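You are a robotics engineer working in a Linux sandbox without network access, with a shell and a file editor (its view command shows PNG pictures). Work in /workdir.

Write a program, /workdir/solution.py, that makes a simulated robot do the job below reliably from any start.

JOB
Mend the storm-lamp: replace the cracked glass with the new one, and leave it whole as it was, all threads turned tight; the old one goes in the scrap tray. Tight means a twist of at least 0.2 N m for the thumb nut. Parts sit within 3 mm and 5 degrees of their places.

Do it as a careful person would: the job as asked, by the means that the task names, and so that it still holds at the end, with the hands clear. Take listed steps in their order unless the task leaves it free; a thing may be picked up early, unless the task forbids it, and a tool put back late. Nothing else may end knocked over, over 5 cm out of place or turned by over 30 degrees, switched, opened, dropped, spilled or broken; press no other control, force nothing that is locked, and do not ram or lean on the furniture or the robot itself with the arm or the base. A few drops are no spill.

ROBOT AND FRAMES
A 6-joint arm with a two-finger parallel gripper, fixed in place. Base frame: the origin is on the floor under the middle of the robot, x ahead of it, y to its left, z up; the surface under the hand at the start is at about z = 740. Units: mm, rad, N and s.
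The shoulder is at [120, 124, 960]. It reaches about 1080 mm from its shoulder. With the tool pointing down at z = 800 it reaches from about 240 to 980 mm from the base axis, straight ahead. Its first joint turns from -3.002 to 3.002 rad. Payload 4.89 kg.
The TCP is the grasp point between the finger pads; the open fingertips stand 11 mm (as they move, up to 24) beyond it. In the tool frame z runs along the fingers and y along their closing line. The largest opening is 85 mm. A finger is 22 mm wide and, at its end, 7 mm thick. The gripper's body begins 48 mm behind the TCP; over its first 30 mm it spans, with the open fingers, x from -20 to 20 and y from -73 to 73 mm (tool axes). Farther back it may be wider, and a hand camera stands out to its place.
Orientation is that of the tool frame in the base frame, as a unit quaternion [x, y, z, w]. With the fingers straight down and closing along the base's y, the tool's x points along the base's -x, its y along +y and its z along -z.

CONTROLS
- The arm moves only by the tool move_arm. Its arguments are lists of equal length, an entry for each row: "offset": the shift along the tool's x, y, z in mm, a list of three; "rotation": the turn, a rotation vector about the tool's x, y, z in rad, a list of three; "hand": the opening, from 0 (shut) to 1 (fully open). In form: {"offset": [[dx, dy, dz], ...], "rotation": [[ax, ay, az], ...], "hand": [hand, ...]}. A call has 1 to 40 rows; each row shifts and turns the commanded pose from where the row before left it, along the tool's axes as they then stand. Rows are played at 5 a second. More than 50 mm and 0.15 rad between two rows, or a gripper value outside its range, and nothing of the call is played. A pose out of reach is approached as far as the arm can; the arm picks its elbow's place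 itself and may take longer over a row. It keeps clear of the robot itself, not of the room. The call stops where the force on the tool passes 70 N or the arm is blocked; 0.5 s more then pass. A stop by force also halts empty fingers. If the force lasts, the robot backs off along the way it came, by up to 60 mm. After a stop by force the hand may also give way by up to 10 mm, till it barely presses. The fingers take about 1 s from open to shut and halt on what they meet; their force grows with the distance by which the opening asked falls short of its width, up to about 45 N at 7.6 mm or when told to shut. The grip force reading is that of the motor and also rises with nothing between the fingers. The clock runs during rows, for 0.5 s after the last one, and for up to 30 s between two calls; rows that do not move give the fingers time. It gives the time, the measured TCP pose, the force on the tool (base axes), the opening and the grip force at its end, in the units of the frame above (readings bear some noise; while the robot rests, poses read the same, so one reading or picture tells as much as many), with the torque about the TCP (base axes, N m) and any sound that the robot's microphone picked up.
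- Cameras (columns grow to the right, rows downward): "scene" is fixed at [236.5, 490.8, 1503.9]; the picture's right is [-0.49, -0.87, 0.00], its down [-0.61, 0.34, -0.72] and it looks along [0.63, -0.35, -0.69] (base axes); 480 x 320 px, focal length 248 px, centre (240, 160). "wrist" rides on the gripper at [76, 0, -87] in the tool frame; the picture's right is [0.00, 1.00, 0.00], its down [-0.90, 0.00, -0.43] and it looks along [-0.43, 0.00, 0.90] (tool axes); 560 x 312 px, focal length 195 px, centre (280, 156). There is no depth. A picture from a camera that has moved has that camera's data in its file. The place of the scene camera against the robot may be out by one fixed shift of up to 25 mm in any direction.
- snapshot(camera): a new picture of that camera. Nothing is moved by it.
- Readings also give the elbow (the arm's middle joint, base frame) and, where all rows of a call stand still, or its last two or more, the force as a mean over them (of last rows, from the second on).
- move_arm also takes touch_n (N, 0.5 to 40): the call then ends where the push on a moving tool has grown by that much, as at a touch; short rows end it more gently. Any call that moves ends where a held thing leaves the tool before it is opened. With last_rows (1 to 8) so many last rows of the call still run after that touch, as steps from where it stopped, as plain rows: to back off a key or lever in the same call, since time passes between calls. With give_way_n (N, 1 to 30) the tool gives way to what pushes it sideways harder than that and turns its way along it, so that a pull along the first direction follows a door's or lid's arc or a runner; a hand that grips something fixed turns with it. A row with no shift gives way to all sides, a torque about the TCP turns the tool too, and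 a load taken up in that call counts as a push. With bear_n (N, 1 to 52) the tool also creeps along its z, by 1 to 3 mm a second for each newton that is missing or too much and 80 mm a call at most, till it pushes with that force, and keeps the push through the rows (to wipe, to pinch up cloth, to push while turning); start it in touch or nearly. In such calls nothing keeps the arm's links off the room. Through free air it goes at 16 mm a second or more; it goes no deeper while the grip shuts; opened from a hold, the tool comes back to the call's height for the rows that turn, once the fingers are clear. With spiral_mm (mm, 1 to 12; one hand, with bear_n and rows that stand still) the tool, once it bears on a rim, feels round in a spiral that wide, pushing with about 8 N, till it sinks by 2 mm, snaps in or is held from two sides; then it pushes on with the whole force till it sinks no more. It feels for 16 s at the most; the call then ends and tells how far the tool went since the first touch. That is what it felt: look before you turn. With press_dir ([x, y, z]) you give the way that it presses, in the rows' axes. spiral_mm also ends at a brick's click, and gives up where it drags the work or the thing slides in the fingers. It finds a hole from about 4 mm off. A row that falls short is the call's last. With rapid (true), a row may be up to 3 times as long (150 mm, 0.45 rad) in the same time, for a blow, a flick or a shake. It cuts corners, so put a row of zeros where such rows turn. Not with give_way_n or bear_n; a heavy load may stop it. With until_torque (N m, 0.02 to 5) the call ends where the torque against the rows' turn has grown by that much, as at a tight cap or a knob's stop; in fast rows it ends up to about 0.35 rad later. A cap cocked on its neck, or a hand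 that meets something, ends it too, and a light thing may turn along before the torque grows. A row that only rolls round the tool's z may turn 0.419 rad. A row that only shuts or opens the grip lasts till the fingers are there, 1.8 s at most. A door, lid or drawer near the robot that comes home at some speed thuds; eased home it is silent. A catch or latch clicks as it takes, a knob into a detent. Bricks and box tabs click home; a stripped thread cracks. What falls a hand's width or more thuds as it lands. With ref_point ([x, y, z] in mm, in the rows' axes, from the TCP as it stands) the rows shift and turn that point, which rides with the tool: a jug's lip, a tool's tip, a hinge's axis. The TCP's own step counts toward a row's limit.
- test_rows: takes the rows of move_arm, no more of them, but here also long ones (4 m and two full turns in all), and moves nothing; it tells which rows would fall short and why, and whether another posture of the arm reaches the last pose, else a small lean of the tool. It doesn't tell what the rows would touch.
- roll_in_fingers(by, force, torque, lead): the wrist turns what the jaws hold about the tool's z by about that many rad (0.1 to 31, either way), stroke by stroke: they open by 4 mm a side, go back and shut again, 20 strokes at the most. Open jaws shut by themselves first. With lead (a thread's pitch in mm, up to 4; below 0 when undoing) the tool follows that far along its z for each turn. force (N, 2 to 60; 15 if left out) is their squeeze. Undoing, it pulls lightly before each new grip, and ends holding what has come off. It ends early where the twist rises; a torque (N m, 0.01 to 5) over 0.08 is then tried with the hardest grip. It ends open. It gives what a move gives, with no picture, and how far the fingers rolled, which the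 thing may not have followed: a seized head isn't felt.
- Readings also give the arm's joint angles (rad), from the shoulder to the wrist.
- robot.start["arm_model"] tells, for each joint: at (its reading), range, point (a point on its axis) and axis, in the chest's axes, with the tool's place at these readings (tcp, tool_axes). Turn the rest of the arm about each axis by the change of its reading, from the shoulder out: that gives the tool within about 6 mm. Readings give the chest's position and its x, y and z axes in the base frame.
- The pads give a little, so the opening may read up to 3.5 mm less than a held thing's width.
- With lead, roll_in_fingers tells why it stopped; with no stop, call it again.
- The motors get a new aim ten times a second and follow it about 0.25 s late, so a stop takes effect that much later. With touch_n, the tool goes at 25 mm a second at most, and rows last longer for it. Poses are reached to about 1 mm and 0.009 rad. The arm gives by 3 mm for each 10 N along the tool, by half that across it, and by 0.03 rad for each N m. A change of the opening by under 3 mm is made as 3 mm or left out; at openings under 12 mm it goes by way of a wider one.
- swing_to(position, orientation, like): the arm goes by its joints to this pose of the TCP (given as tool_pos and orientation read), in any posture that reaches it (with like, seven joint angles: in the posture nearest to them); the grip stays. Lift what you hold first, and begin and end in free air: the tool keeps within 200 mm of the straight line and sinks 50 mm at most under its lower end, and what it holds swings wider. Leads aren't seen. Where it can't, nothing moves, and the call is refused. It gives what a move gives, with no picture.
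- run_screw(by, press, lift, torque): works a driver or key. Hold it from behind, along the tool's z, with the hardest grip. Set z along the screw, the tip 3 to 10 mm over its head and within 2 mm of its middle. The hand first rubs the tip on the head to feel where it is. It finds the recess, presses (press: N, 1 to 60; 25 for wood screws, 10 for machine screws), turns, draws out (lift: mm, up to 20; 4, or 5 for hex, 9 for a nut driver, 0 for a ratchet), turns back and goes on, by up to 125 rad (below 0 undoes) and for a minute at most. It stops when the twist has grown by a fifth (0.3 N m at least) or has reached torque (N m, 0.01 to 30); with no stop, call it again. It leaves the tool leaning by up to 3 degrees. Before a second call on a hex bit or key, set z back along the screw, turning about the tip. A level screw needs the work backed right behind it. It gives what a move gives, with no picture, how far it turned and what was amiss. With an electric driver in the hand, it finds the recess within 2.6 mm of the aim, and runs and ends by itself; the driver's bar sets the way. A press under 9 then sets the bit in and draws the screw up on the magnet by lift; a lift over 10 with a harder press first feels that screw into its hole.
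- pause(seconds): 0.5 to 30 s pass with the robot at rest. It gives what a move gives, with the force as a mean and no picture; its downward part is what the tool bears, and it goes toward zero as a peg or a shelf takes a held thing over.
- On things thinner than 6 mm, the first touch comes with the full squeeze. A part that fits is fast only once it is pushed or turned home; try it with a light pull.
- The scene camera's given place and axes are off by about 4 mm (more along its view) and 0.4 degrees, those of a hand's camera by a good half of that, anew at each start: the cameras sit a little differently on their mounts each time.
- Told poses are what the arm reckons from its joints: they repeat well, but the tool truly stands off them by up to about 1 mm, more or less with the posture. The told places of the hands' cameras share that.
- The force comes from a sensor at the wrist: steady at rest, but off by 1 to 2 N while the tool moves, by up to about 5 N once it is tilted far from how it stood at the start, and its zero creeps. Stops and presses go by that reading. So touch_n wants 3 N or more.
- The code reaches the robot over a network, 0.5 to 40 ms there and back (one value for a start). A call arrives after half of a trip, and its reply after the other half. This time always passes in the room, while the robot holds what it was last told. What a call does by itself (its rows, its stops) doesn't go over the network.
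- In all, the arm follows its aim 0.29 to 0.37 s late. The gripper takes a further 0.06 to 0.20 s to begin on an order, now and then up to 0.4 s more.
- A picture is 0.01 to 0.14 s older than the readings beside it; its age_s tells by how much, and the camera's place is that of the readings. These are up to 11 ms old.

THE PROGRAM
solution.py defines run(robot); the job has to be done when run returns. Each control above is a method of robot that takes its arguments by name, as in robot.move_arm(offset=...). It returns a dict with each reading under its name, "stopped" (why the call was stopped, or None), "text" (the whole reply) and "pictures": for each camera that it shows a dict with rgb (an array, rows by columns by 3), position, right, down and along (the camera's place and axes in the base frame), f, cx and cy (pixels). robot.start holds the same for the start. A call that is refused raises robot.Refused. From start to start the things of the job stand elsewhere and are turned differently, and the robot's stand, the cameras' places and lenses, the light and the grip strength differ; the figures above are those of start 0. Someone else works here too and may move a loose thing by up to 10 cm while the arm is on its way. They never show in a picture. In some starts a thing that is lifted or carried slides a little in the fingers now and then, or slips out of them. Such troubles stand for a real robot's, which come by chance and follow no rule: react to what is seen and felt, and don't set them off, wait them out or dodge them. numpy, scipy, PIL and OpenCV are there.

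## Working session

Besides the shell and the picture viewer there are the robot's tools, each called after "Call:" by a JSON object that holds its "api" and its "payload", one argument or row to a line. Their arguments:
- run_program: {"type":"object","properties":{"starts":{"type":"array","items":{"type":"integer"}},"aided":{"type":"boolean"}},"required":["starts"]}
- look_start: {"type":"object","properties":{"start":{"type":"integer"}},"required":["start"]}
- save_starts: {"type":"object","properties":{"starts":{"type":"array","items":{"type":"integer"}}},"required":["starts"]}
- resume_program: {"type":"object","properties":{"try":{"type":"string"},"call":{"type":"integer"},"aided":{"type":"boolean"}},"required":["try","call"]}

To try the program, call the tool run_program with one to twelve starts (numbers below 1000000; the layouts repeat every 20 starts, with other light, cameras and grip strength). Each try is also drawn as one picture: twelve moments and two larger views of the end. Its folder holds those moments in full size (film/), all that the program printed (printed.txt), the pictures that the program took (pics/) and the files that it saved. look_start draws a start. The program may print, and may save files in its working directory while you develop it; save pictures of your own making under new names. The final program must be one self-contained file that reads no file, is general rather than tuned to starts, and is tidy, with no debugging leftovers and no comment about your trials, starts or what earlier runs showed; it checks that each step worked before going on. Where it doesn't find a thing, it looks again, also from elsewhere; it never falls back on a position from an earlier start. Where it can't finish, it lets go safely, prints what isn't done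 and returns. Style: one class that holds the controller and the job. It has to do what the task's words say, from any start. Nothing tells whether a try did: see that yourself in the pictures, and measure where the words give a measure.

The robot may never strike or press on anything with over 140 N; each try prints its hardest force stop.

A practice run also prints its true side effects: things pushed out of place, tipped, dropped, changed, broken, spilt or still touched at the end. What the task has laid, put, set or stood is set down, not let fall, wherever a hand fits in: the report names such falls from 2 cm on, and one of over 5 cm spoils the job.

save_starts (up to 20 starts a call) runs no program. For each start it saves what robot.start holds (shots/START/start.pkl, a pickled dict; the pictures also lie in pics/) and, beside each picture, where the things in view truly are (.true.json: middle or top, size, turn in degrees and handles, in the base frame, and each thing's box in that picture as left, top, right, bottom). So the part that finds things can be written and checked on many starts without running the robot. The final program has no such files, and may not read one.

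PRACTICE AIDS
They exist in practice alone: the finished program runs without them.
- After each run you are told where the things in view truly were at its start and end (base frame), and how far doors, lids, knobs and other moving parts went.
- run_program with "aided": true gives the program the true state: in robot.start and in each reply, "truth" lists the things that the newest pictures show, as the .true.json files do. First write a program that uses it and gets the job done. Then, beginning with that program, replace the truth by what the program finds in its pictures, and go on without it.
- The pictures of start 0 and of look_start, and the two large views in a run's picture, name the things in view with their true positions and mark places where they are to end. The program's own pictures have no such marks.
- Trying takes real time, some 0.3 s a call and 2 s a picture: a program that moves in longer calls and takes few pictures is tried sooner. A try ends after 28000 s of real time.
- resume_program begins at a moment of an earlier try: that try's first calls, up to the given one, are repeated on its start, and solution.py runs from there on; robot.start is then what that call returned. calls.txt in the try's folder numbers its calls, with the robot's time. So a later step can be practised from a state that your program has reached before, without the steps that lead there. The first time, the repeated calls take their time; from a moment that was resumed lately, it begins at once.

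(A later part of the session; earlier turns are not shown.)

```bash
cd /workdir && sed -n 164,222p runs/023_start15/log.txt | cut -c1-260; grep -h "check_grasp" runs/023_*/log.txt | grep nut | cut -c1-260 | head -80
```

```text
  571 c296 p61  > screw_on second nut
  578 c300 p63   fit_lamp n2 (649.8 360.5 740.0 h90.3 l0.0) err[-0.2  0.5  0. ] y-90.0 t0 [0.89, 0.88]
  578 c300 p63   choose_grip second nut 0.0 (504.6 400.0 768.0 h-165.9 l180.0) roll 0.26 in part (0.0 0.0 28.0 h-180.0 l180.0) 
  583 c303 p64   locate second nut True (505.0 400.2 740.0 h15.0 l0.0) err[ 0.   0.2 -0. ] y-39.0 t0 [0.98]
  587 c306 p64   feel False (505.3 400.0 768.4 h-166.1 l179.8) F[-0.6, -0.8, 0.5] 
  587 c307 p65   locate second nut True (504.8 400.2 740.0 h15.1 l0.0) err[-0.2  0.2 -0. ] y-39.0 t0 [0.97]
  589 c308 p65   grip second nut o26.9 g38.1 F[-0.6, -0.5, 0.6] 
  594 c312 p66   check_grasp True (1.8 0.4 -31.6 h2.2 l1.3) err[ 0.5  2.1 -3.1] y14.0 t0 [0.85, 0.85, 0.85, 0.85, 0.85, 0.82, 0.07, 0.82, 0.17, 0.55]
Setback (screw the second nut tight): the second nut has slid in the fingers.
  594 c312 p66  > recover
  596 c313 p66   > park
  598 c315 p67    check_grasp False (1.8 0.4 -31.6 h2.2 l1.3) err[ 1.8  2.  -3. ] y-8.0 t1 [1.0, 1.0, 1.0, 1.0, 1.0, 1.0, 1.0, 1.0, 0.17, 0.9]
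  600 c316 p67    feel False (499.9 420.1 748.2 h47.4 l0.1) F[0.6, -0.8, 0.0] 
  603 c317 p67    feel True (500.1 420.2 737.2 h47.4 l0.1) F[0.0, 0.2, 1.0] 
  605 c320 p68    locate second nut True (499.1 418.1 740.0 h48.3 l0.0) err[ 0.1  0.1 -0. ] y-8.0 t0 [1.0]
  605 c320 p68  > screw_on second nut
  616 c325 p70   fit_lamp n2 (649.7 360.5 740.0 h90.4 l0.0) err[-0.3  0.5  0. ] y-90.0 t0 [0.86, 0.86]
  616 c325 p70   choose_grip second nut 0.0 (499.1 418.1 768.0 h-86.7 l180.0) roll -1.09 in part (0.0 0.0 28.0 h-135.0 l180.0) 
  622 c328 p71   locate second nut True (498.8 418.0 740.0 h48.9 l0.0) err[-0.2  0.  -0. ] y-8.0 t0 [0.96]
  624 c329 p71   feel False (498.9 418.4 768.3 h-86.7 l179.9) F[-0.2, -1.0, 0.4] 
  624 c330 p72   locate second nut True (498.8 418.1 740.0 h49.4 l0.0) err[-0.2  0.1 -0. ] y-8.0 t0 [0.94]
  626 c331 p72   grip second nut o26.2 g37.2 F[-0.5, -0.7, 0.4] 
  631 c335 p73   check_grasp True (0.8 0.1 -31.2 h-44.2 l3.1) err[ 0.9  1.6 -3.4] y-34.0 t0 [0.89, 0.89, 0.89, 0.89, 0.89, 0.92, 0.07, 0.89, 0.18, 0.57]
Setback (screw the second nut tight): the second nut has slid in the fingers.
  631 c335 p73  > recover
  633 c336 p73   > park
  635 c338 p74    check_grasp False (0.9 0.1 -31.2 h-44.2 l3.1) err[ 1.7  2.  -2.7] y-57.0 t3 [1.0, 1.0, 1.0, 1.0, 1.0, 0.19, 1.0, 1.0, 0.21, 0.92]
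  637 c339 p74    feel False (501.7 419.9 747.8 h0.7 l0.4) F[-0.6, -0.4, 0.1] 
  639 c340 p74    feel True (501.3 420.3 737.3 h0.7 l0.4) F[0.1, -0.4, 1.6] 
  642 c343 p75    locate second nut True (499.8 419.6 740.0 h-3.1 l0.0) err[-0.2  0.6  0. ] y-56.0 t0 [1.0]
  642 c343 p75  > screw_on second nut
  654 c348 p77   fit_lamp n2 (649.7 360.6 740.0 h90.1 l0.0) err[-0.3  0.6  0. ] y-90.0 t0 [0.91, 0.91]
  654 c348 p77   choose_grip second nut 0.0 (499.8 419.6 768.0 h-93.1 l180.0) roll -0.98 in part (0.0 -0.0 28.0 h-90.0 l180.0) 
  659 c351 p78   locate second nut True (499.6 419.6 740.0 h-1.5 l0.0) err[-0.4  0.6 -0. ] y-56.0 t0 [0.98]
  664 c354 p78   feel False (499.2 419.9 768.2 h-93.1 l179.7) F[0.1, -0.6, 0.1] 
  664 c355 p79   locate second nut True (499.7 419.6 740.0 h-2.5 l0.0) err[-0.3  0.6 -0. ] y-56.0 t0 [0.97]
  665 c356 p79   grip second nut o26.9 g37.7 F[0.4, -0.9, 0.3] 
  670 c360 p80   check_grasp True (1.1 -0.0 -30.9 h-90.1 l0.5) err[ 1.   2.4 -2.8] y-77.0 t1 [0.84, 0.86, 0.83, 0.86, 0.86, 0.86, 0.86, 0.83, 0.15, 0.61]
Setback (screw the second nut tight): the second nut has slid in the fingers.
  670 c360 p80  > recover
  672 c361 p80   > park
  674 c363 p81    check_grasp False (1.5 0.0 -30.9 h-90.1 l0.5) err[ 2.1  1.9 -2.6] y-98.0 t1 [1.0, 1.0, 1.0, 1.0, 1.0, 0.19, 0.95, 1.0, 0.17, 1.0]
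  676 c364 p81    feel False (500.1 420.0 748.3 h-44.9 l0.1) F[0.2, 0.0, 0.0] 
  679 c365 p81    feel True (500.0 419.9 737.1 h-44.9 l0.1) F[0.1, 0.0, 0.3] 
  682 c368 p82    locate second nut True (498.1 418.9 740.0 h-45.5 l0.0) err[0.1 0.9 0. ] y-98.0 t0 [1.0]
  682 c368 p82  > screw_on second nut
  693 c373 p84   fit_lamp n2 (649.8 360.6 740.0 h90.2 l0.0) err[-0.2  0.6  0. ] y-90.0 t0 [0.87, 0.87]
  693 c373 p84   choose_grip second nut 0.0 (498.1 418.9 768.0 h-90.5 l180.0) roll -1.02 in part (0.0 0.0 28.0 h-45.0 l180.0) 
  699 c376 p85   locate second nut True (497.9 418.7 740.0 h-43.6 l0.0) err[-0.1  0.7 -0. ] y-98.0 t0 [0.96]
  702 c378 p85   feel False (497.7 419.2 768.4 h-90.5 l179.7) F[0.2, -0.6, 0.6] 
  702 c379 p86   locate second nut True (498.0 419.0 740.0 h-40.7 l0.0) err[ 0.  1. -0.] y-98.0 t0 [0.97]
  704 c380 p86   grip second nut o26.9 g38.2 F[0.0, -0.7, 0.9] 
  709 c384 p87   check_grasp False (-0.3 -0.2 -28.5 h-133.1 l0.4) err[0.7 0.5 0.2] y-122.0 t0 [0.69, 0.69, 0.71, 0.69, 0.66, 0.71, 0.49, 0.69, 0.15, 0.6]
  712 c386 p88   fit_lamp n1 (650.5 360.5 740.0 h90.2 l0.0) err[0.5 0.5 0. ] y-90.0 t0 [0.83, 0.81]
  714 c387 p88   feel False (649.6 421.3 901.6 h-67.5 l0.2) F[-0.8, -0.8, 0.3] 
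  715 c388 p88   settle 0.4 [0.1 0.6 2.6]/5 [ 0.  -0.3  0.1]/5
  718 c389 p88   feel True (649.6 420.8 889.9 h-67.5 l0.2) F[-0.3, -0.9, 0.5] 
  718 c389 p88   insert True 
  722 c392 p88   grip second nut o26.2 g37.4 F[0.0, -0.9, 0.3] 
```

```bash
cd /workdir && cat src/a_shapes.py
```

```text
"""Mend a storm-lamp: take it apart, scrap the cracked glass, fit the new one, and screw it together again.

Units are mm, rad and N. A pose is a 4 x 4 matrix in the base frame. Every part is modelled as a few convex
pieces; the same models are fitted to the hand camera's pictures and keep the hand clear of the parts.
"""
from functools import lru_cache, partial
from itertools import pairwise, product
from types import SimpleNamespace

import cv2
import numpy as np
from scipy import ndimage
from scipy.linalg import block_diag
from scipy.spatial import ConvexHull
from scipy.spatial.transform import Rotation

UP = np.array([0.0, 0.0, 1.0])
TABLE = 740.0
FULLY_OPEN = 85.0
ROOMY, GRID = 32.0, 4.0


# ------------------------------------------------------------------ poses

def unit(vector):
    return vector / np.linalg.norm(vector)


def pose_of(position=(0, 0, 0), turn=np.eye(3)):
    pose = np.eye(4)
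    pose[:3, :3], pose[:3, 3] = turn, position
    return pose


def spin(x=0.0, y=0.0, z=0.0):
    return Rotation.from_rotvec([x, y, z]).as_matrix()


def turn_between(start, end):
    """Rotation vector, in the base frame, that takes one pose's axes to another's."""
    return Rotation.from_matrix(end[:3, :3] @ start[:3, :3].T).as_rotvec()


def apart(first, second):
    return np.linalg.norm(first[:3, 3] - second[:3, 3])


def carried(pose, points):
    return np.asarray(points, float) @ pose[:3, :3].T + pose[:3, 3]


def shifted(pose, shift):
    return pose_of(pose[:3, 3] + shift, pose[:3, :3])


def turned(pose, turn, pivot):
    return pose_of(pivot + turn @ (pose[:3, 3] - pivot), turn @ pose[:3, :3])


def inverse(pose):
    return np.linalg.inv(pose)


def heading(pose):
    return np.arctan2(pose[1, 0], pose[0, 0])


def lean(pose):
    """Angle between a part's own axis and the vertical."""
    return np.arccos(np.clip(pose[2, 2], -1, 1))


def upright(pose):
    """The pose after the least turn that makes its axis vertical."""
    axis = np.cross(pose[:3, 2], UP)
    return turned(pose, spin(*axis * lean(pose) / max(np.linalg.norm(axis), 1e-9)), pose[:3, 3])


def pointing_down(yaw=0.0, pitch=0.0):
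    """Tool axes with the fingers down; at yaw 0 the camera faces ahead, and pitch raises the camera's side."""
    return spin(z=yaw) @ spin(y=pitch) @ np.diag([-1.0, 1.0, -1.0])


# ------------------------------------------------------------------ the arm's build

SHOULDER = np.array([60.0, 0.0, 960.0])
SIDE_STEP, WRIST_STEP, TOOL_LENGTH, LONGEST_STRETCH = 133.0, 100.0, 242.0, 802.0
ROLL_LIMIT = 2.85
CAMERA_PLACE = np.array([76.0, 0.0, -87.0])


def wrist_of(position, direction):
    """For a TCP and a direction of the fingers: the tool's x with the last joint at 0, and the wrist's two knuckles."""
    wrist = position - TOOL_LENGTH * direction
    x, y, _ = wrist - SHOULDER
    swing = np.arctan2(y, x) - np.arcsin(SIDE_STEP / max(np.hypot(x, y), SIDE_STEP))
    side = np.array([-np.sin(swing), np.cos(swing), 0])
    back = unit(np.cross(side, direction))
    return back, wrist + WRIST_STEP * back - np.outer((0, SIDE_STEP), side)


def tool_pose(position, roll, direction=-UP):
    """The tool's pose at a given angle of the last joint."""
    back = wrist_of(position, direction)[0]
    return pose_of(position, np.column_stack([back, np.cross(direction, back), direction]) @ spin(z=roll))


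def roll_of(tool):
    back = wrist_of(tool[:3, 3], tool[:3, 2])[0]
    return np.arctan2(-back @ tool[:3, 1], back @ tool[:3, 0])


def reachable(tool):
    nearest = min(np.hypot(*(point - SHOULDER)[:2]) for point in carried(tool, [(0, 0, 0), (0, 0, -TOOL_LENGTH)]))
    stretch = np.linalg.norm(wrist_of(tool[:3, 3], tool[:3, 2])[1][1] - SHOULDER)
    return nearest > 240 and stretch < LONGEST_STRETCH and abs(roll_of(tool)) < 2.95


def within_reach(tool):
    """The same pose, drawn towards the middle of the arm's range as far as it has to be."""
    roll, outward = np.clip(roll_of(tool), -2.9, 2.9), unit((tool[:3, 3] - SHOULDER) * (1, 1, 0))
    middle = SHOULDER + 450 * outward + 90 * UP
    while not reachable(tool) and np.linalg.norm(middle - tool[:3, 3]) > 30:
        tool = tool_pose(tool[:3, 3] + 10 * unit(middle - tool[:3, 3]) * (1, 1, 0.2), roll, tool[:3, 2])
    return tool


def blended(start, goal, share):
    position, direction = ((1 - share) * start[:3, column] + share * goal[:3, column] for column in (3, 2))
    return tool_pose(position, (1 - share) * roll_of(start) + share * roll_of(goal), unit(direction))


def poses_between(start, goal, stride, turn=0.135):
    """Tool poses at most a stride and a turn apart that lead to a goal within the last joint's range."""
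    count = max(apart(start, goal) / stride, 1)
    while True:
        count = int(np.ceil(count))
        poses = [blended(start, goal, (index + 1) / count) for index in range(count)]
        widest = max(np.linalg.norm(turn_between(*pair)) for pair in pairwise([start] + poses))
        if widest <= turn:
            return poses
        count *= widest / turn


# ------------------------------------------------------------------ models

def piece(stuff, points):
    points = np.asarray(points, float)
    return SimpleNamespace(stuff=stuff, points=points, faces=np.unique(ConvexHull(points).equations.round(4), axis=0))


def ring(radius, height, x, sides):
    angles = np.arange(sides) * 2 * np.pi / sides
    return np.c_[x + radius * np.cos(angles), radius * np.sin(angles), np.full(sides, height)]


def lathed(stuff, *profile, x=0.0):
    """A convex round piece through (radius, height) pairs."""
    sides = 48 if profile[0][0] > 20 else 24
    return piece(stuff, np.vstack([ring(radius, height, x, sides) for radius, height in profile]))


def mark(stuff, radius, height, x=0.0, facing=0):
    """A circle on the piece listed before it, seen from above (facing 1), from below (-1) or from both sides."""
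    return SimpleNamespace(stuff=stuff, points=ring(radius, height, x, 48), faces=None, facing=facing)


def prism(stuff, half_width, *corners):
    """A convex piece with (y, z) corners that reaches half_width to both sides along x."""
    return piece(stuff, [(x, y, z) for x in (-half_width, half_width) for y, z in corners])


def box(stuff, *spans):
    return piece(stuff, list(product(*spans)))


def distance_outside(pieces, points):
    return np.min([(points @ part.faces[:, :3].T + part.faces[:, 3]).max(axis=-1)
                   for part in pieces if part.faces is not None], axis=0)


def skin_of(pieces, spacing):
    """Points spread over the surface of some pieces."""
    found = []
    for part in pieces:
        if part.faces is not None:
            low, high = part.points.min(axis=0), part.points.max(axis=0)
            axes = [np.linspace(a, b, int((b - a) / spacing) + 2) for a, b in zip(low, high)]
            grid = np.stack(np.meshgrid(*axes), axis=-1).reshape(-1, 3)
            depth = distance_outside([part], grid)
            found += [grid[(depth < 0.1) & (depth > -0.6 * spacing)], part.points[::1 + len(part.points) // 24]]
    return np.vstack(found)


def make_thing(name, pieces, **traits):
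    """A thing on the table, with its surface points and a grid of distances from it."""
    corners = np.vstack([part.points for part in pieces])
    low, high = corners.min(axis=0) - ROOMY, corners.max(axis=0) + ROOMY
    grid = np.stack(np.meshgrid(*[np.arange(a, b + GRID, GRID) for a, b in zip(low, high)], indexing="ij"), axis=-1)
    return SimpleNamespace(name=name, pieces=pieces, colour=pieces[0].stuff, skin=skin_of(pieces, 10), corner=low,
                           height=corners[:, 2].max(), radius=np.hypot(corners[:, 0], corners[:, 1]).max(),
                           field=np.array([distance_outside(pieces, slab) for slab in grid]),
                           sides=ConvexHull(corners).equations[:, :3], pose=None, seat=None, **traits)


def distance_to(thing, points):
    cells = (carried(inverse(thing.pose), points) - thing.corner) / GRID
    return ndimage.map_coordinates(thing.field, cells.T, order=1, cval=ROOMY)


def lowest(thing):
    return carried(thing.pose, thing.skin)[:, 2].min()


def highest(thing):
    return carried(thing.pose, thing.skin)[:, 2].max()


def middle_of(thing):
    return carried(thing.pose, [0, 0, thing.height / 2])


def resting(thing):
    """The nearest pose in which a thing lies on the table with a side of its hull."""
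    side = min(thing.sides @ thing.pose[:3, :3].T, key=lambda normal: normal[2])
    pose = turned(thing.pose, Rotation.align_vectors([-UP], [side])[0].as_matrix(), middle_of(thing))
    return shifted(pose, (TABLE - carried(pose, thing.skin)[:, 2].min()) * UP)


def end_for_end(thing):
    return thing.pose @ pose_of(thing.height * UP, spin(x=np.pi))


# Each part has its origin in the middle of its foot; the lamp's x runs through both rods, the hood's along its arms.
ROD_PLACES = (-60.0, 60.0)
GLASS_SEAT, HOOD_SEAT, NUT_SEAT, THREAD_START, ROD_TOP, BURNER_TOP = 40.0, 133.0, 144.0, 150.0, 156.0, 69.0
BASE = [lathed("red", (76.6, 0), (76, 26), (68, 40)), lathed("brass", (32.8, 40), (32.8, 48)),
        mark("vague", 30, 48), lathed("vague", (22, 40), (6, BURNER_TOP))]
for place in ROD_PLACES:
    BASE += [lathed("steel", (5.2, 40), (5.2, 44), x=place), lathed("vague", (3, 44), (3, 137), x=place),
             lathed("steel", (7, 137), (7, 141), x=place), lathed("steel", (3, 144), (3, ROD_TOP), x=place)]
HOOD = [lathed("red", (24, 0), (24, 7)), lathed("red", (35.9, 7.5), (35.9, 11), (19, 17)),
        box("red", (-70.9, 70.9), (-11.2, 11.2), (8, 11)),
        *[mark("hole", 3.8, 9.5, x=place) for place in ROD_PLACES],
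        lathed("red", (19, 17), (19, 42.5)), lathed("red", (22, 42.5), (22, 45), (3, 51))]
NUT = [lathed("brass", (7, 0), (7, 7)), mark("hole", 2.9, 0, facing=-1),
       lathed("brass", (13.1, 7), (13.1, 18)), mark("hole", 2.9, 18, facing=1)]
RIMS = [mark(stuff, radius, height) for height in (0, 100) for stuff, radius in (("rim", 28), ("mouth", 25))]
NEW_GLASS, OLD_GLASS = ([lathed(stuff, (28, 0), (28, 100)), *RIMS] for stuff in ("tint", "sooty"))
TRAY = [box("tray", (-65, 65), (-75, 75), (0, 4))]
for edge in (-1, 1):
    TRAY += [box("tray", (-65, 65), (70 * edge, 75 * edge), (0, 30)),
             box("tray", (60 * edge, 65 * edge), (-75, 75), (0, 30))]
WRIST = [lathed("hand", (42, -66), (42, -150)), lathed("hand", (60, -150), (60, -300)),
         lathed("hand", (33, -76), (33, -125), x=70), box("hand", (-62, 0), (-26, 26), (-80, -150))]


def finger_reach(opening):
    """How far the fingertips stand beyond the TCP."""
    return np.interp(opening, [0, 27, 40, 56, 70, 85], [23.7, 23.5, 22.1, 19.6, 16.0, 10.7])


def finger_pieces(opening):
    gap, tip = opening / 2, finger_reach(opening)
    outlines = [(11, (gap, tip), (gap + 7.5, tip), (gap + 7.5, tip - 38), (gap, tip - 38)),
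                (7, (gap + 7, tip - 2), (gap + 13, tip - 6), (gap + 14, tip - 42), (gap + 7, tip - 42)),
                (19, (gap + 5, tip - 43), (gap + 12, tip - 40), (gap + 30, tip - 48), (gap + 32, tip - 60),
                 (50, -76), (12, -76))]
    return [prism("hand", half_width, *[(side * y, z) for y, z in corners])
            for side in (-1, 1) for half_width, *corners in outlines] + [
        box("hand", (-20, 20), (-20, 20), (-63, -76))]


def grip_on(part, turn, slant):
    """The tool pose that pinches a part across its axis, drawn back as far as the pads need to clear the table."""
    tool = part.pose @ pose_of(part.pinch * UP, pointing_down(turn, slant)) @ pose_of(-part.depth * UP)
    side = np.array([-np.sign(tool[2, 0]), 0, 1])
    corner = side * (11, 0, finger_reach(part.width))
    way = tool[:3, :3] @ (corner - 3 * side - part.depth * UP)
    return shifted(tool, -way * np.clip((TABLE + 2 - carried(tool, corner)[2]) / max(-way[2], 1), 0, 1))


@lru_cache
def hand_skin(opening):
    return np.vstack([skin_of(finger_pieces(opening), 9), skin_of(WRIST, 20)])
```

```bash
cd /workdir && cat src/b_vision.py
```

```text
# ------------------------------------------------------------------ pictures

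CLEAR_EDGE = {"red": 0.12, "brass": 0.10, "blue": 0.12, "tint": 0.008, "sooty": 0.008, "light": 0.014}
CLEAR_PATCH = {"red": 0.25, "brass": 0.20, "tint": 0.014, "sooty": 0.014}


def blurred(image, sigma):
    return cv2.GaussianBlur(image, (0, 0), sigma)


def grown(mask, pixels):
    disc = cv2.getStructuringElement(cv2.MORPH_ELLIPSE, (2 * pixels + 1, 2 * pixels + 1))
    return cv2.dilate(mask.astype(np.uint8), disc) > 0


def smooth_regions(rgb):
    """Labels of the picture's evenly coloured, roughly grey regions."""
    logs = np.log(blurred(rgb.astype(np.float32), 1.1) + 8)
    light = logs.mean(axis=2)
    detail = np.abs(light - blurred(light, 1.6))
    sharp = detail > max(0.016, 5 * np.median(detail))
    return ndimage.label(~grown(sharp | (np.ptp(logs, axis=2) > 0.4), 1))[0]


def table_colour(rgb):
    """The colour of the largest smooth region that is neither black nor glaring."""
    regions = smooth_regions(rgb)
    regions[(rgb.mean(axis=2) < 60) | (rgb.mean(axis=2) > 215)] = 0
    sizes = np.bincount(regions.ravel())
    sizes[0] = 0
    return np.median(rgb[regions == sizes.argmax()], axis=0).astype(np.float32)


def read_picture(picture, grey):
    """A view: the camera's pose and, balanced on the table's grey, a map for each thing that the eye goes by."""
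    rgb = picture["rgb"].astype(np.float32) / grey
    red, green, blue = np.moveaxis(blurred(rgb, 0.6), 2, 0)
    logs = np.log(blurred(rgb, 1.2) + 0.03)
    regions = smooth_regions(picture["rgb"])
    greyish = (np.ptp(logs, axis=2) < 0.16) & (logs[..., 1] > -0.7) & (picture["rgb"].max(axis=2) < 250)
    plain = greyish & (logs[..., 1] < 0.45)
    sizes = np.bincount(regions[plain], minlength=regions.max() + 1)
    sizes[0] = 0
    table = (sizes > 5000)[regions] & plain
    tint = logs @ np.float32([-0.7, 1.0, -0.3])
    usual = np.median(tint[table]) if table.any() else np.float32(0)
    around = ndimage.median_filter(np.where(table, blurred(tint, 3), usual)[4::8, 4::8], 17)
    tint = np.where(greyish, np.clip(tint - cv2.resize(around, tint.shape[::-1]), -0.02, 0.07), np.float32(0))
    soot = ((abs(logs[..., 1] + 1) < 0.65) & (abs(logs[..., 0] - logs[..., 2] - 0.45) < 0.3)
            & grown(ndimage.binary_opening(tint > 0.02, iterations=3), 32))
    cues = {"red": red - green - 0.4 * np.maximum(green - blue, 0), "brass": green - blue, "blue": blue ** 1.2,
            "tint": tint, "sooty": np.maximum(tint, 0.06 * blurred(soot.astype(np.float32), 1.2) - 0.02),
            "light": np.log(blurred(rgb.mean(axis=2), 0.6) + 0.03)}
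    told = pose_of(picture["position"], np.column_stack([picture[axis] for axis in ("right", "down", "along")]))
    return SimpleNamespace(told=told, camera=told, focal=picture["f"], centre=np.array([picture["cx"], picture["cy"]]),
                           cues=cues, table=table, hand=np.zeros(table.shape, bool))


def project(view, points):
    """Pixel positions and depths of points."""
    local = (points - view.camera[:3, 3]) @ view.camera[:3, :3]
    depth = np.maximum(local[..., 2], 5.0)
    return view.focal * local[..., :2] / depth[..., None] + view.centre - 0.5, depth


def ray_through(view, pixel):
    return view.camera[:3, :3] @ np.append((np.asarray(pixel) + 0.5 - view.centre) / view.focal, 1)


def point_at_height(view, pixel, height):
    ray = ray_through(view, pixel)
    return view.camera[:3, 3] + ray * (height - view.camera[2, 3]) / min(ray[2], -0.05)


def sampled(image, pixels, outside=0):
    """A map's values at a 2-d array of pixel positions."""
    pixels = np.clip(pixels, -1e4, 1e4).astype(np.float32)
    return cv2.remap(image.astype(np.float32), pixels, None, cv2.INTER_LINEAR, borderValue=outside)


def painted(view, placed):
    """For each pixel, the index of the (piece, pose) that is seen there, the list running from low to high."""
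    labels = np.full(view.table.shape, -1, np.int16)
    for index, (part, pose) in enumerate(placed):
        pixels, depth = project(view, carried(pose, part.points))
        if depth.min() > 5 and np.abs(pixels).max() < 1e4:
            cv2.fillConvexPoly(labels, cv2.convexHull((pixels * 16).astype(np.int32)), index, cv2.LINE_8, 4)
    return labels


def covered(view, things):
    return painted(view, [(part, thing.pose) for thing in things for part in thing.pieces]) >= 0


# ------------------------------------------------------------------ fitting models to pictures

STANDING = (15, 15, 0, 0, 0, 0.2)
ANYHOW = (15, 15, 15, 0.3, 0.3, 0.3)


def outline(view, part, pose, spacing=2.5):
    """Points along a piece's outline (in its own frame), their pixels and the outward normals."""
    pixels, depth = project(view, carried(pose, part.points))
    if depth.min() <= 5:
        return np.zeros((0, 3)), np.zeros((0, 2)), np.zeros((0, 2))
    corners = cv2.convexHull(pixels.astype(np.float32), returnPoints=False)[:, 0]
    ahead = np.roll(corners, -1)
    sides = pixels[ahead] - pixels[corners]
    lengths = np.linalg.norm(sides, axis=1) + 1e-9
    ends = np.cumsum(lengths)
    stations = np.arange(0, ends[-1], max(spacing, ends[-1] / 150))
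    side = np.searchsorted(ends, stations, side="right")
    share = 1 - (ends[side] - stations) / lengths[side]
    points = part.points[corners[side]] + share[:, None] * (part.points[ahead[side]] - part.points[corners[side]])
    normals = np.c_[sides[side, 1], -sides[side, 0]] / lengths[side, None]
    return points, project(view, carried(pose, points))[0], normals


def cue_between(inner, outer):
    """The map that shows the border between two stuffs, and whether it falls (+1) or rises (-1) outwards."""
    if inner in ("rim", "mouth"):
        return ("light", 1 if inner == "rim" else -1) if outer != "hand" else None
    if inner in ("tint", "sooty"):
        return (inner, 1) if outer in ("table", "tray") else None
    if (inner, outer) == ("brass", "table"):
        return "blue", -1
    if {inner, outer} <= {"red", "brass", "steel", "hole", "table", "tray"}:
        for colour in ("brass", "red"):
            if (inner == colour) != (outer == colour):
                return colour, 1 if inner == colour else -1
    return None


def stacked(view, things):
    """(piece, pose, thing) for all that a view from above may show, from low to high."""
    placed = []
    for thing in things:
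        eye = carried(inverse(thing.pose), view.camera[:3, 3])
        for part in thing.pieces:
            if part.faces is not None:
                top = carried(thing.pose, part.points)[:, 2].max()
            if part.faces is not None or part.facing * (eye[2] - part.points[0, 2]) >= 0:
                placed.append((top, len(placed), (part, thing.pose, thing)))
    return [entry for _, _, entry in sorted(placed)]


def expected_edges(view, thing, others):
    """The parts of a thing's outline that ought to show in a view: (cue, sign, points, normals) for each."""
    placed = stacked(view, [thing] + others)
    labels = painted(view, [entry[:2] for entry in placed])
    labels[view.hand] = len(placed)
    labels = np.pad(labels[2:-2, 2:-2], 2, constant_values=len(placed))
    stuffs = [entry[0].stuff for entry in placed] + ["hand", "table"]
    own = np.array([entry[2] is thing for entry in placed] + [False, False])

    def label_at(pixels):
        columns, rows = np.clip(np.rint(pixels), 0, np.array(labels.shape[::-1]) - 1).astype(int).T
        return labels[rows, columns]

    edges = []
    for index, (part, pose, _) in enumerate(placed):
        if not own[index] or part.stuff == "vague":
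            continue
        points, pixels, normals = outline(view, part, pose)
        inner, outer = label_at(pixels - 1.2 * normals), label_at(pixels + 2.5 * normals)
        see_through = part.stuff in ("tint", "sooty", "rim", "mouth")
        shown = own[inner] if see_through else (inner == index) & (outer < index)
        for label in np.unique(outer[shown]):
            cue = cue_between(part.stuff, stuffs[label])
            if cue:
                chosen = shown & (outer == label)
                edges.append((*cue, points[chosen], normals[chosen]))
    return edges


def find_edges(view, cue, sign, pixels, normals, reach):
    """How far along each normal the edge lies, and how clear it is (1 and more: clear)."""
    steps = np.arange(-reach - 2, reach + 2.25, 0.5)
    line = pixels[:, None] + steps[:, None] * normals[:, None]
    across = normals[:, None, ::-1] * (1, -1)
    profile = sum(sampled(view.cues[cue], line + aside * across) for aside in (-1, 0, 1)) / 3
    response, offsets = sign * (profile[:, :-4] - profile[:, 4:]) / CLEAR_EDGE[cue], steps[2:-2]
    peaked = (response[:, 2:-2] >= response[:, 1:-3]) & (response[:, 2:-2] >= response[:, 3:-1])
    merit = np.sqrt(np.maximum(response[:, 2:-2], 0)) * peaked * np.exp(-0.5 * (offsets[2:-2] / reach) ** 2)
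    best, rows = merit.argmax(axis=1) + 2, np.arange(len(pixels))
    before, peak, after = (response[rows, best + k] for k in (-2, 0, 2))
    between = np.clip((after - before) / np.maximum(2 * (2 * peak - before - after), 1e-6), -0.5, 0.5)
    return offsets[best] + between, peak * (merit.max(axis=1) > 0)


def edge_equations(view, thing, edges, reach):
    """Misfits of the outline, their weights, and their slopes for a shift and turn of the thing and of the camera."""
    misfits, weights, slopes = [np.zeros(0)], [np.zeros(0)], [np.zeros((0, 12))]
    axes, place = view.camera[:3, :3], view.camera[:3, 3]
    for cue, sign, points, normals in edges:
        points = carried(thing.pose, points)
        pixels, depth = project(view, points)
        misfit, clarity = find_edges(view, cue, sign, pixels, normals, reach)
        if cue == "blue":
            coarser = find_edges(view, "brass", 1, pixels, normals, reach)
            misfit, clarity = np.where((clarity < 1) | (reach > 4), coarser, (misfit, clarity))
        local = (points - place) @ axes
        pull = view.focal / depth[:, None] * np.c_[normals, -(normals * local[:, :2]).sum(axis=1) / depth]
        push = pull @ axes.T
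        slopes.append(np.c_[push, np.cross(points - middle_of(thing), push), -pull, -np.cross(local, pull)])
        misfits.append(misfit)
        weights.append(np.clip(2 * clarity - 1, 0, 1) * (0.4 if cue in ("tint", "sooty") else 1.0))
    return np.concatenate(misfits), np.concatenate(weights), np.concatenate(slopes)


def fit(thing, views, others, slack, reaches=(10, 6, 4, 3, 2, 2), axes=np.eye(3), camera_slack=None):
    """Move a thing until its outline lies on the views' edges; returns the share of the outline that does.

    slack says how far it may stray along and about the three axes. With camera_slack, the camera's seat on
    the hand is corrected too.
    """
    frames = block_diag(axes, axes, np.eye(6))
    stiffness = frames / np.square(np.r_[slack, camera_slack or np.zeros(6)] + 1e-5) @ frames.T
    strayed = np.zeros(12)
    for reach in reaches:
        parts = [edge_equations(view, thing, expected_edges(view, thing, others), reach) for view in views]
        misfit, weight, slope = (np.concatenate(column) for column in zip(*parts))
        step = np.zeros(12)
        for width in (0.6, 0.4, 0.25, 0.25):
            trust = weight / (1 + ((misfit - slope @ step) / (width * reach)) ** 2) ** 2
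            step = np.linalg.solve((slope.T * trust) @ slope + stiffness,
                                   slope.T @ (trust * misfit) - stiffness @ strayed)
        strayed += step
        thing.pose = shifted(turned(thing.pose, spin(*step[3:6]), middle_of(thing)), step[:3])
        if camera_slack:
            for view in views:
                view.camera = view.camera @ pose_of(step[6:9], spin(*step[9:]))
    matched = (weight > 0.2) & (np.abs(misfit - slope @ step) < 1.0)
    return matched.sum() / max(len(matched), 25)


# ------------------------------------------------------------------ finding a part that may lie anyhow

def open_to_view(view, part, others):
    """Where a patch of a part's colour would belong neither to the hand nor to another thing."""
    placed = stacked(view, others)
    unlike = ("tray", {"red": "brass", "brass": "red"}.get(part.colour))
    telling = [entry[0].stuff in unlike for entry in placed]
    return ~grown(view.hand | ~np.array(telling + [True])[painted(view, [entry[:2] for entry in placed])], 2)


def centroid(mask):
    return np.array([columns.sum(), rows.sum()]) / max(len(rows), 1)


def patches(view, part, others, height):
    """The patches of a part's colour and about its size, as (place at that height, pixel, mask)."""
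    coloured = (view.cues[part.colour] > CLEAR_PATCH[part.colour]) & open_to_view(view, part, others)
    coloured = ndimage.binary_opening(coloured)
    labels = ndimage.label(grown(coloured, 3))[0]
    found = []
    for index in np.argsort(-np.bincount(labels.ravel())[1:])[:25] + 1:
        mask = ndimage.binary_fill_holes(coloured & (labels == index))
        place = point_at_height(view, centroid(mask), height)
        area = mask.sum() * (project(view, place)[1] / view.focal) ** 2
        if 0.15 < area / part.area < 4:
            found.append((place, centroid(mask), mask))
    return found


def meeting_point(views, pixels):
    """The point nearest to the rays through one pixel of each view, and by how much they miss it."""
    eyes = [view.camera[:3, 3] for view in views]
    rays = [unit(ray_through(view, pixel)) for view, pixel in zip(views, pixels)]
    across = [np.eye(3) - np.outer(ray, ray) for ray in rays]
    point = np.linalg.solve(sum(across), sum(flat @ eye for flat, eye in zip(across, eyes)))
    return point, max(np.linalg.norm(flat @ (point - eye)) for flat, eye in zip(across, eyes))


def attitudes(part):
    """Turns that cover all the ways in which a part can lie."""
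    for tilt in np.linspace(0, np.pi, 9):
        for swing in np.linspace(0, 2 * np.pi, max(1, round(16 * np.sin(tilt))), endpoint=False):
            for twist in np.arange(0, np.pi, 0.27) if part.has_arms else [0]:
                yield spin(z=swing) @ spin(y=tilt) @ spin(z=twist)


def identify(part, views, others, point, masks):
    """Give a part the pose that best explains its patches around a point; returns how well it does."""
    windows = [open_to_view(view, part, others) for view in views]

    def shapes(pose):
        part.pose = pose
        return [covered(view, [part]) & window for view, window in zip(views, windows)]

    def likeness(pose):
        return np.mean([np.count_nonzero(shape & mask) / np.count_nonzero(shape | mask)
                        for shape, mask in zip(shapes(pose), masks)])

    def centred(pose):
        return shifted(pose, point - meeting_point(views, [centroid(shape) for shape in shapes(pose)])[0])

    def fitted(pose, slack):
        part.pose = pose
        for _ in range(2):
            quality = fit(part, views, others, slack, (8, 6, 4, 3, 2))
        return (quality + likeness(part.pose)) / 2 - 0.06 * (lowest(part) > TABLE + 2), part.pose

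    guesses = sorted((pose_of(point - turn @ part.skin.mean(axis=0), turn) for turn in attitudes(part)), key=likeness)
    standing = max((pose_of((*point[:2], TABLE), spin(z=twist)) for twist in np.arange(0, np.pi, 0.2)), key=likeness)
    part.pose = centred(standing)
    results = [fitted(resting(part), STANDING), fitted(end_for_end(part), STANDING)]
    for guess in sorted(map(centred, guesses[-40:]), key=likeness)[-6:]:
        free = fitted(guess, ANYHOW)
        skin = carried(part.pose, part.skin)
        if lowest(part) > TABLE + 2 and any(distance_to(other, skin).min() < 6 for other in others):
            results.append(free)
        results.append(fitted(resting(part), STANDING))
    merit, part.pose = max(results, key=lambda result: result[0])
    return merit


# ------------------------------------------------------------------ maps of the table

CELL = 5.0
MAP_X, MAP_Y = np.meshgrid(np.arange(0, 1250, CELL), np.arange(-900, 1200, CELL), indexing="ij")


def map_at(plan, points):
    cells = (np.atleast_2d(points)[:, :2] - (MAP_X[0, 0], MAP_Y[0, 0])) / CELL
    return ndimage.map_coordinates(plan, cells.T, order=1, mode="nearest")


def plan_view(views, value_of, height, hidden_by=()):
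    """The mean over the views of a picture map, laid on a level plane; 0 where no view reaches."""
    total, count = np.zeros(MAP_X.shape), np.zeros(MAP_X.shape)
    for view in views:
        pixels = project(view, np.dstack([MAP_X, MAP_Y, np.full(MAP_X.shape, height)]))[0]
        seen = sampled(~grown(view.hand | covered(view, hidden_by), 4), pixels)
        total += seen * sampled(value_of(view), pixels)
        count += seen
    return total / np.maximum(count, 1)


def bareness(view):
    return np.where(view.table, 1.0, -1.0)


def matched_by(plan, shape):
    """The mean of a plan view under a shape, given as a test of x and y, for each place of the shape."""
    steps = np.arange(-160, 161, CELL)
    inside = shape(*np.meshgrid(steps, steps, indexing="ij"))
    return cv2.filter2D(plan, -1, inside / inside.sum(), borderType=cv2.BORDER_CONSTANT)


def best_place(score):
    best = np.unravel_index(score.argmax(), score.shape)
    return score[best], np.array([MAP_X[best], MAP_Y[best], 0.0])


def spot_lamp(views, table):
    """A rough pose of the base, a wide red disc with bare table around it, or None."""
    red = plan_view(views, lambda view: view.cues["red"] > CLEAR_PATCH["red"], table + 30)
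    bare = plan_view(views, lambda view: view.table, table)
    score, place = best_place(matched_by(red, lambda x, y: np.hypot(x, y) < 75)
                              * np.sqrt(matched_by(bare, lambda x, y: abs(np.hypot(x, y) - 115) < 20).clip(0)))
    return pose_of(place + table * UP) if score > 0.35 else None


def lamp_heading(views, lamp):
    """The direction in which a thumb nut shows on each side of the lamp's middle."""
    brass = plan_view(views, lambda view: view.cues["brass"] > CLEAR_PATCH["brass"], lamp[2, 3] + NUT_SEAT + 16)
    brass = matched_by(brass, lambda x, y: np.hypot(x, y) < 20)
    return max(np.arange(0, np.pi, 0.05),
               key=lambda yaw: map_at(brass, carried(lamp @ pose_of(turn=spin(z=yaw)),
                                                     [(x, 0, 0) for x in ROD_PLACES])).prod())


def spot_tray(views, table, hidden_by):
    """The pose of the tray, an oblong that isn't table with bare table around it, or None."""
    bare, found = plan_view(views, bareness, table + 15, hidden_by), []
    for yaw in np.arange(0, np.pi, 0.1):
        def beyond(x, y):
            return np.maximum(abs(x * np.cos(yaw) + y * np.sin(yaw)) - 65, abs(y * np.cos(yaw) - x * np.sin(yaw)) - 75)
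        score = (matched_by(bare, lambda x, y: abs(beyond(x, y) - 22) < 14)
                 - matched_by(bare, lambda x, y: abs(beyond(x, y) + 7) < 15))
        found.append((*best_place(score), yaw))
    score, place, yaw = max(found, key=lambda entry: entry[0])
    return pose_of(place + table * UP, spin(z=yaw)) if score > 1.0 else None


def room_map(views, table, things):
    """For each cell, how far inside the open table top it lies; below 0 beyond its edge or under a strange thing."""
    bare = plan_view(views, bareness, table, things) > 0.1
    for thing in things:
        bare |= np.hypot(MAP_X - thing.pose[0, 3], MAP_Y - thing.pose[1, 3]) < thing.radius + 45
    bare |= ~ndimage.binary_opening(~bare, iterations=2, border_value=1)
    return CELL * (ndimage.distance_transform_edt(bare) - ndimage.distance_transform_edt(~bare))
```

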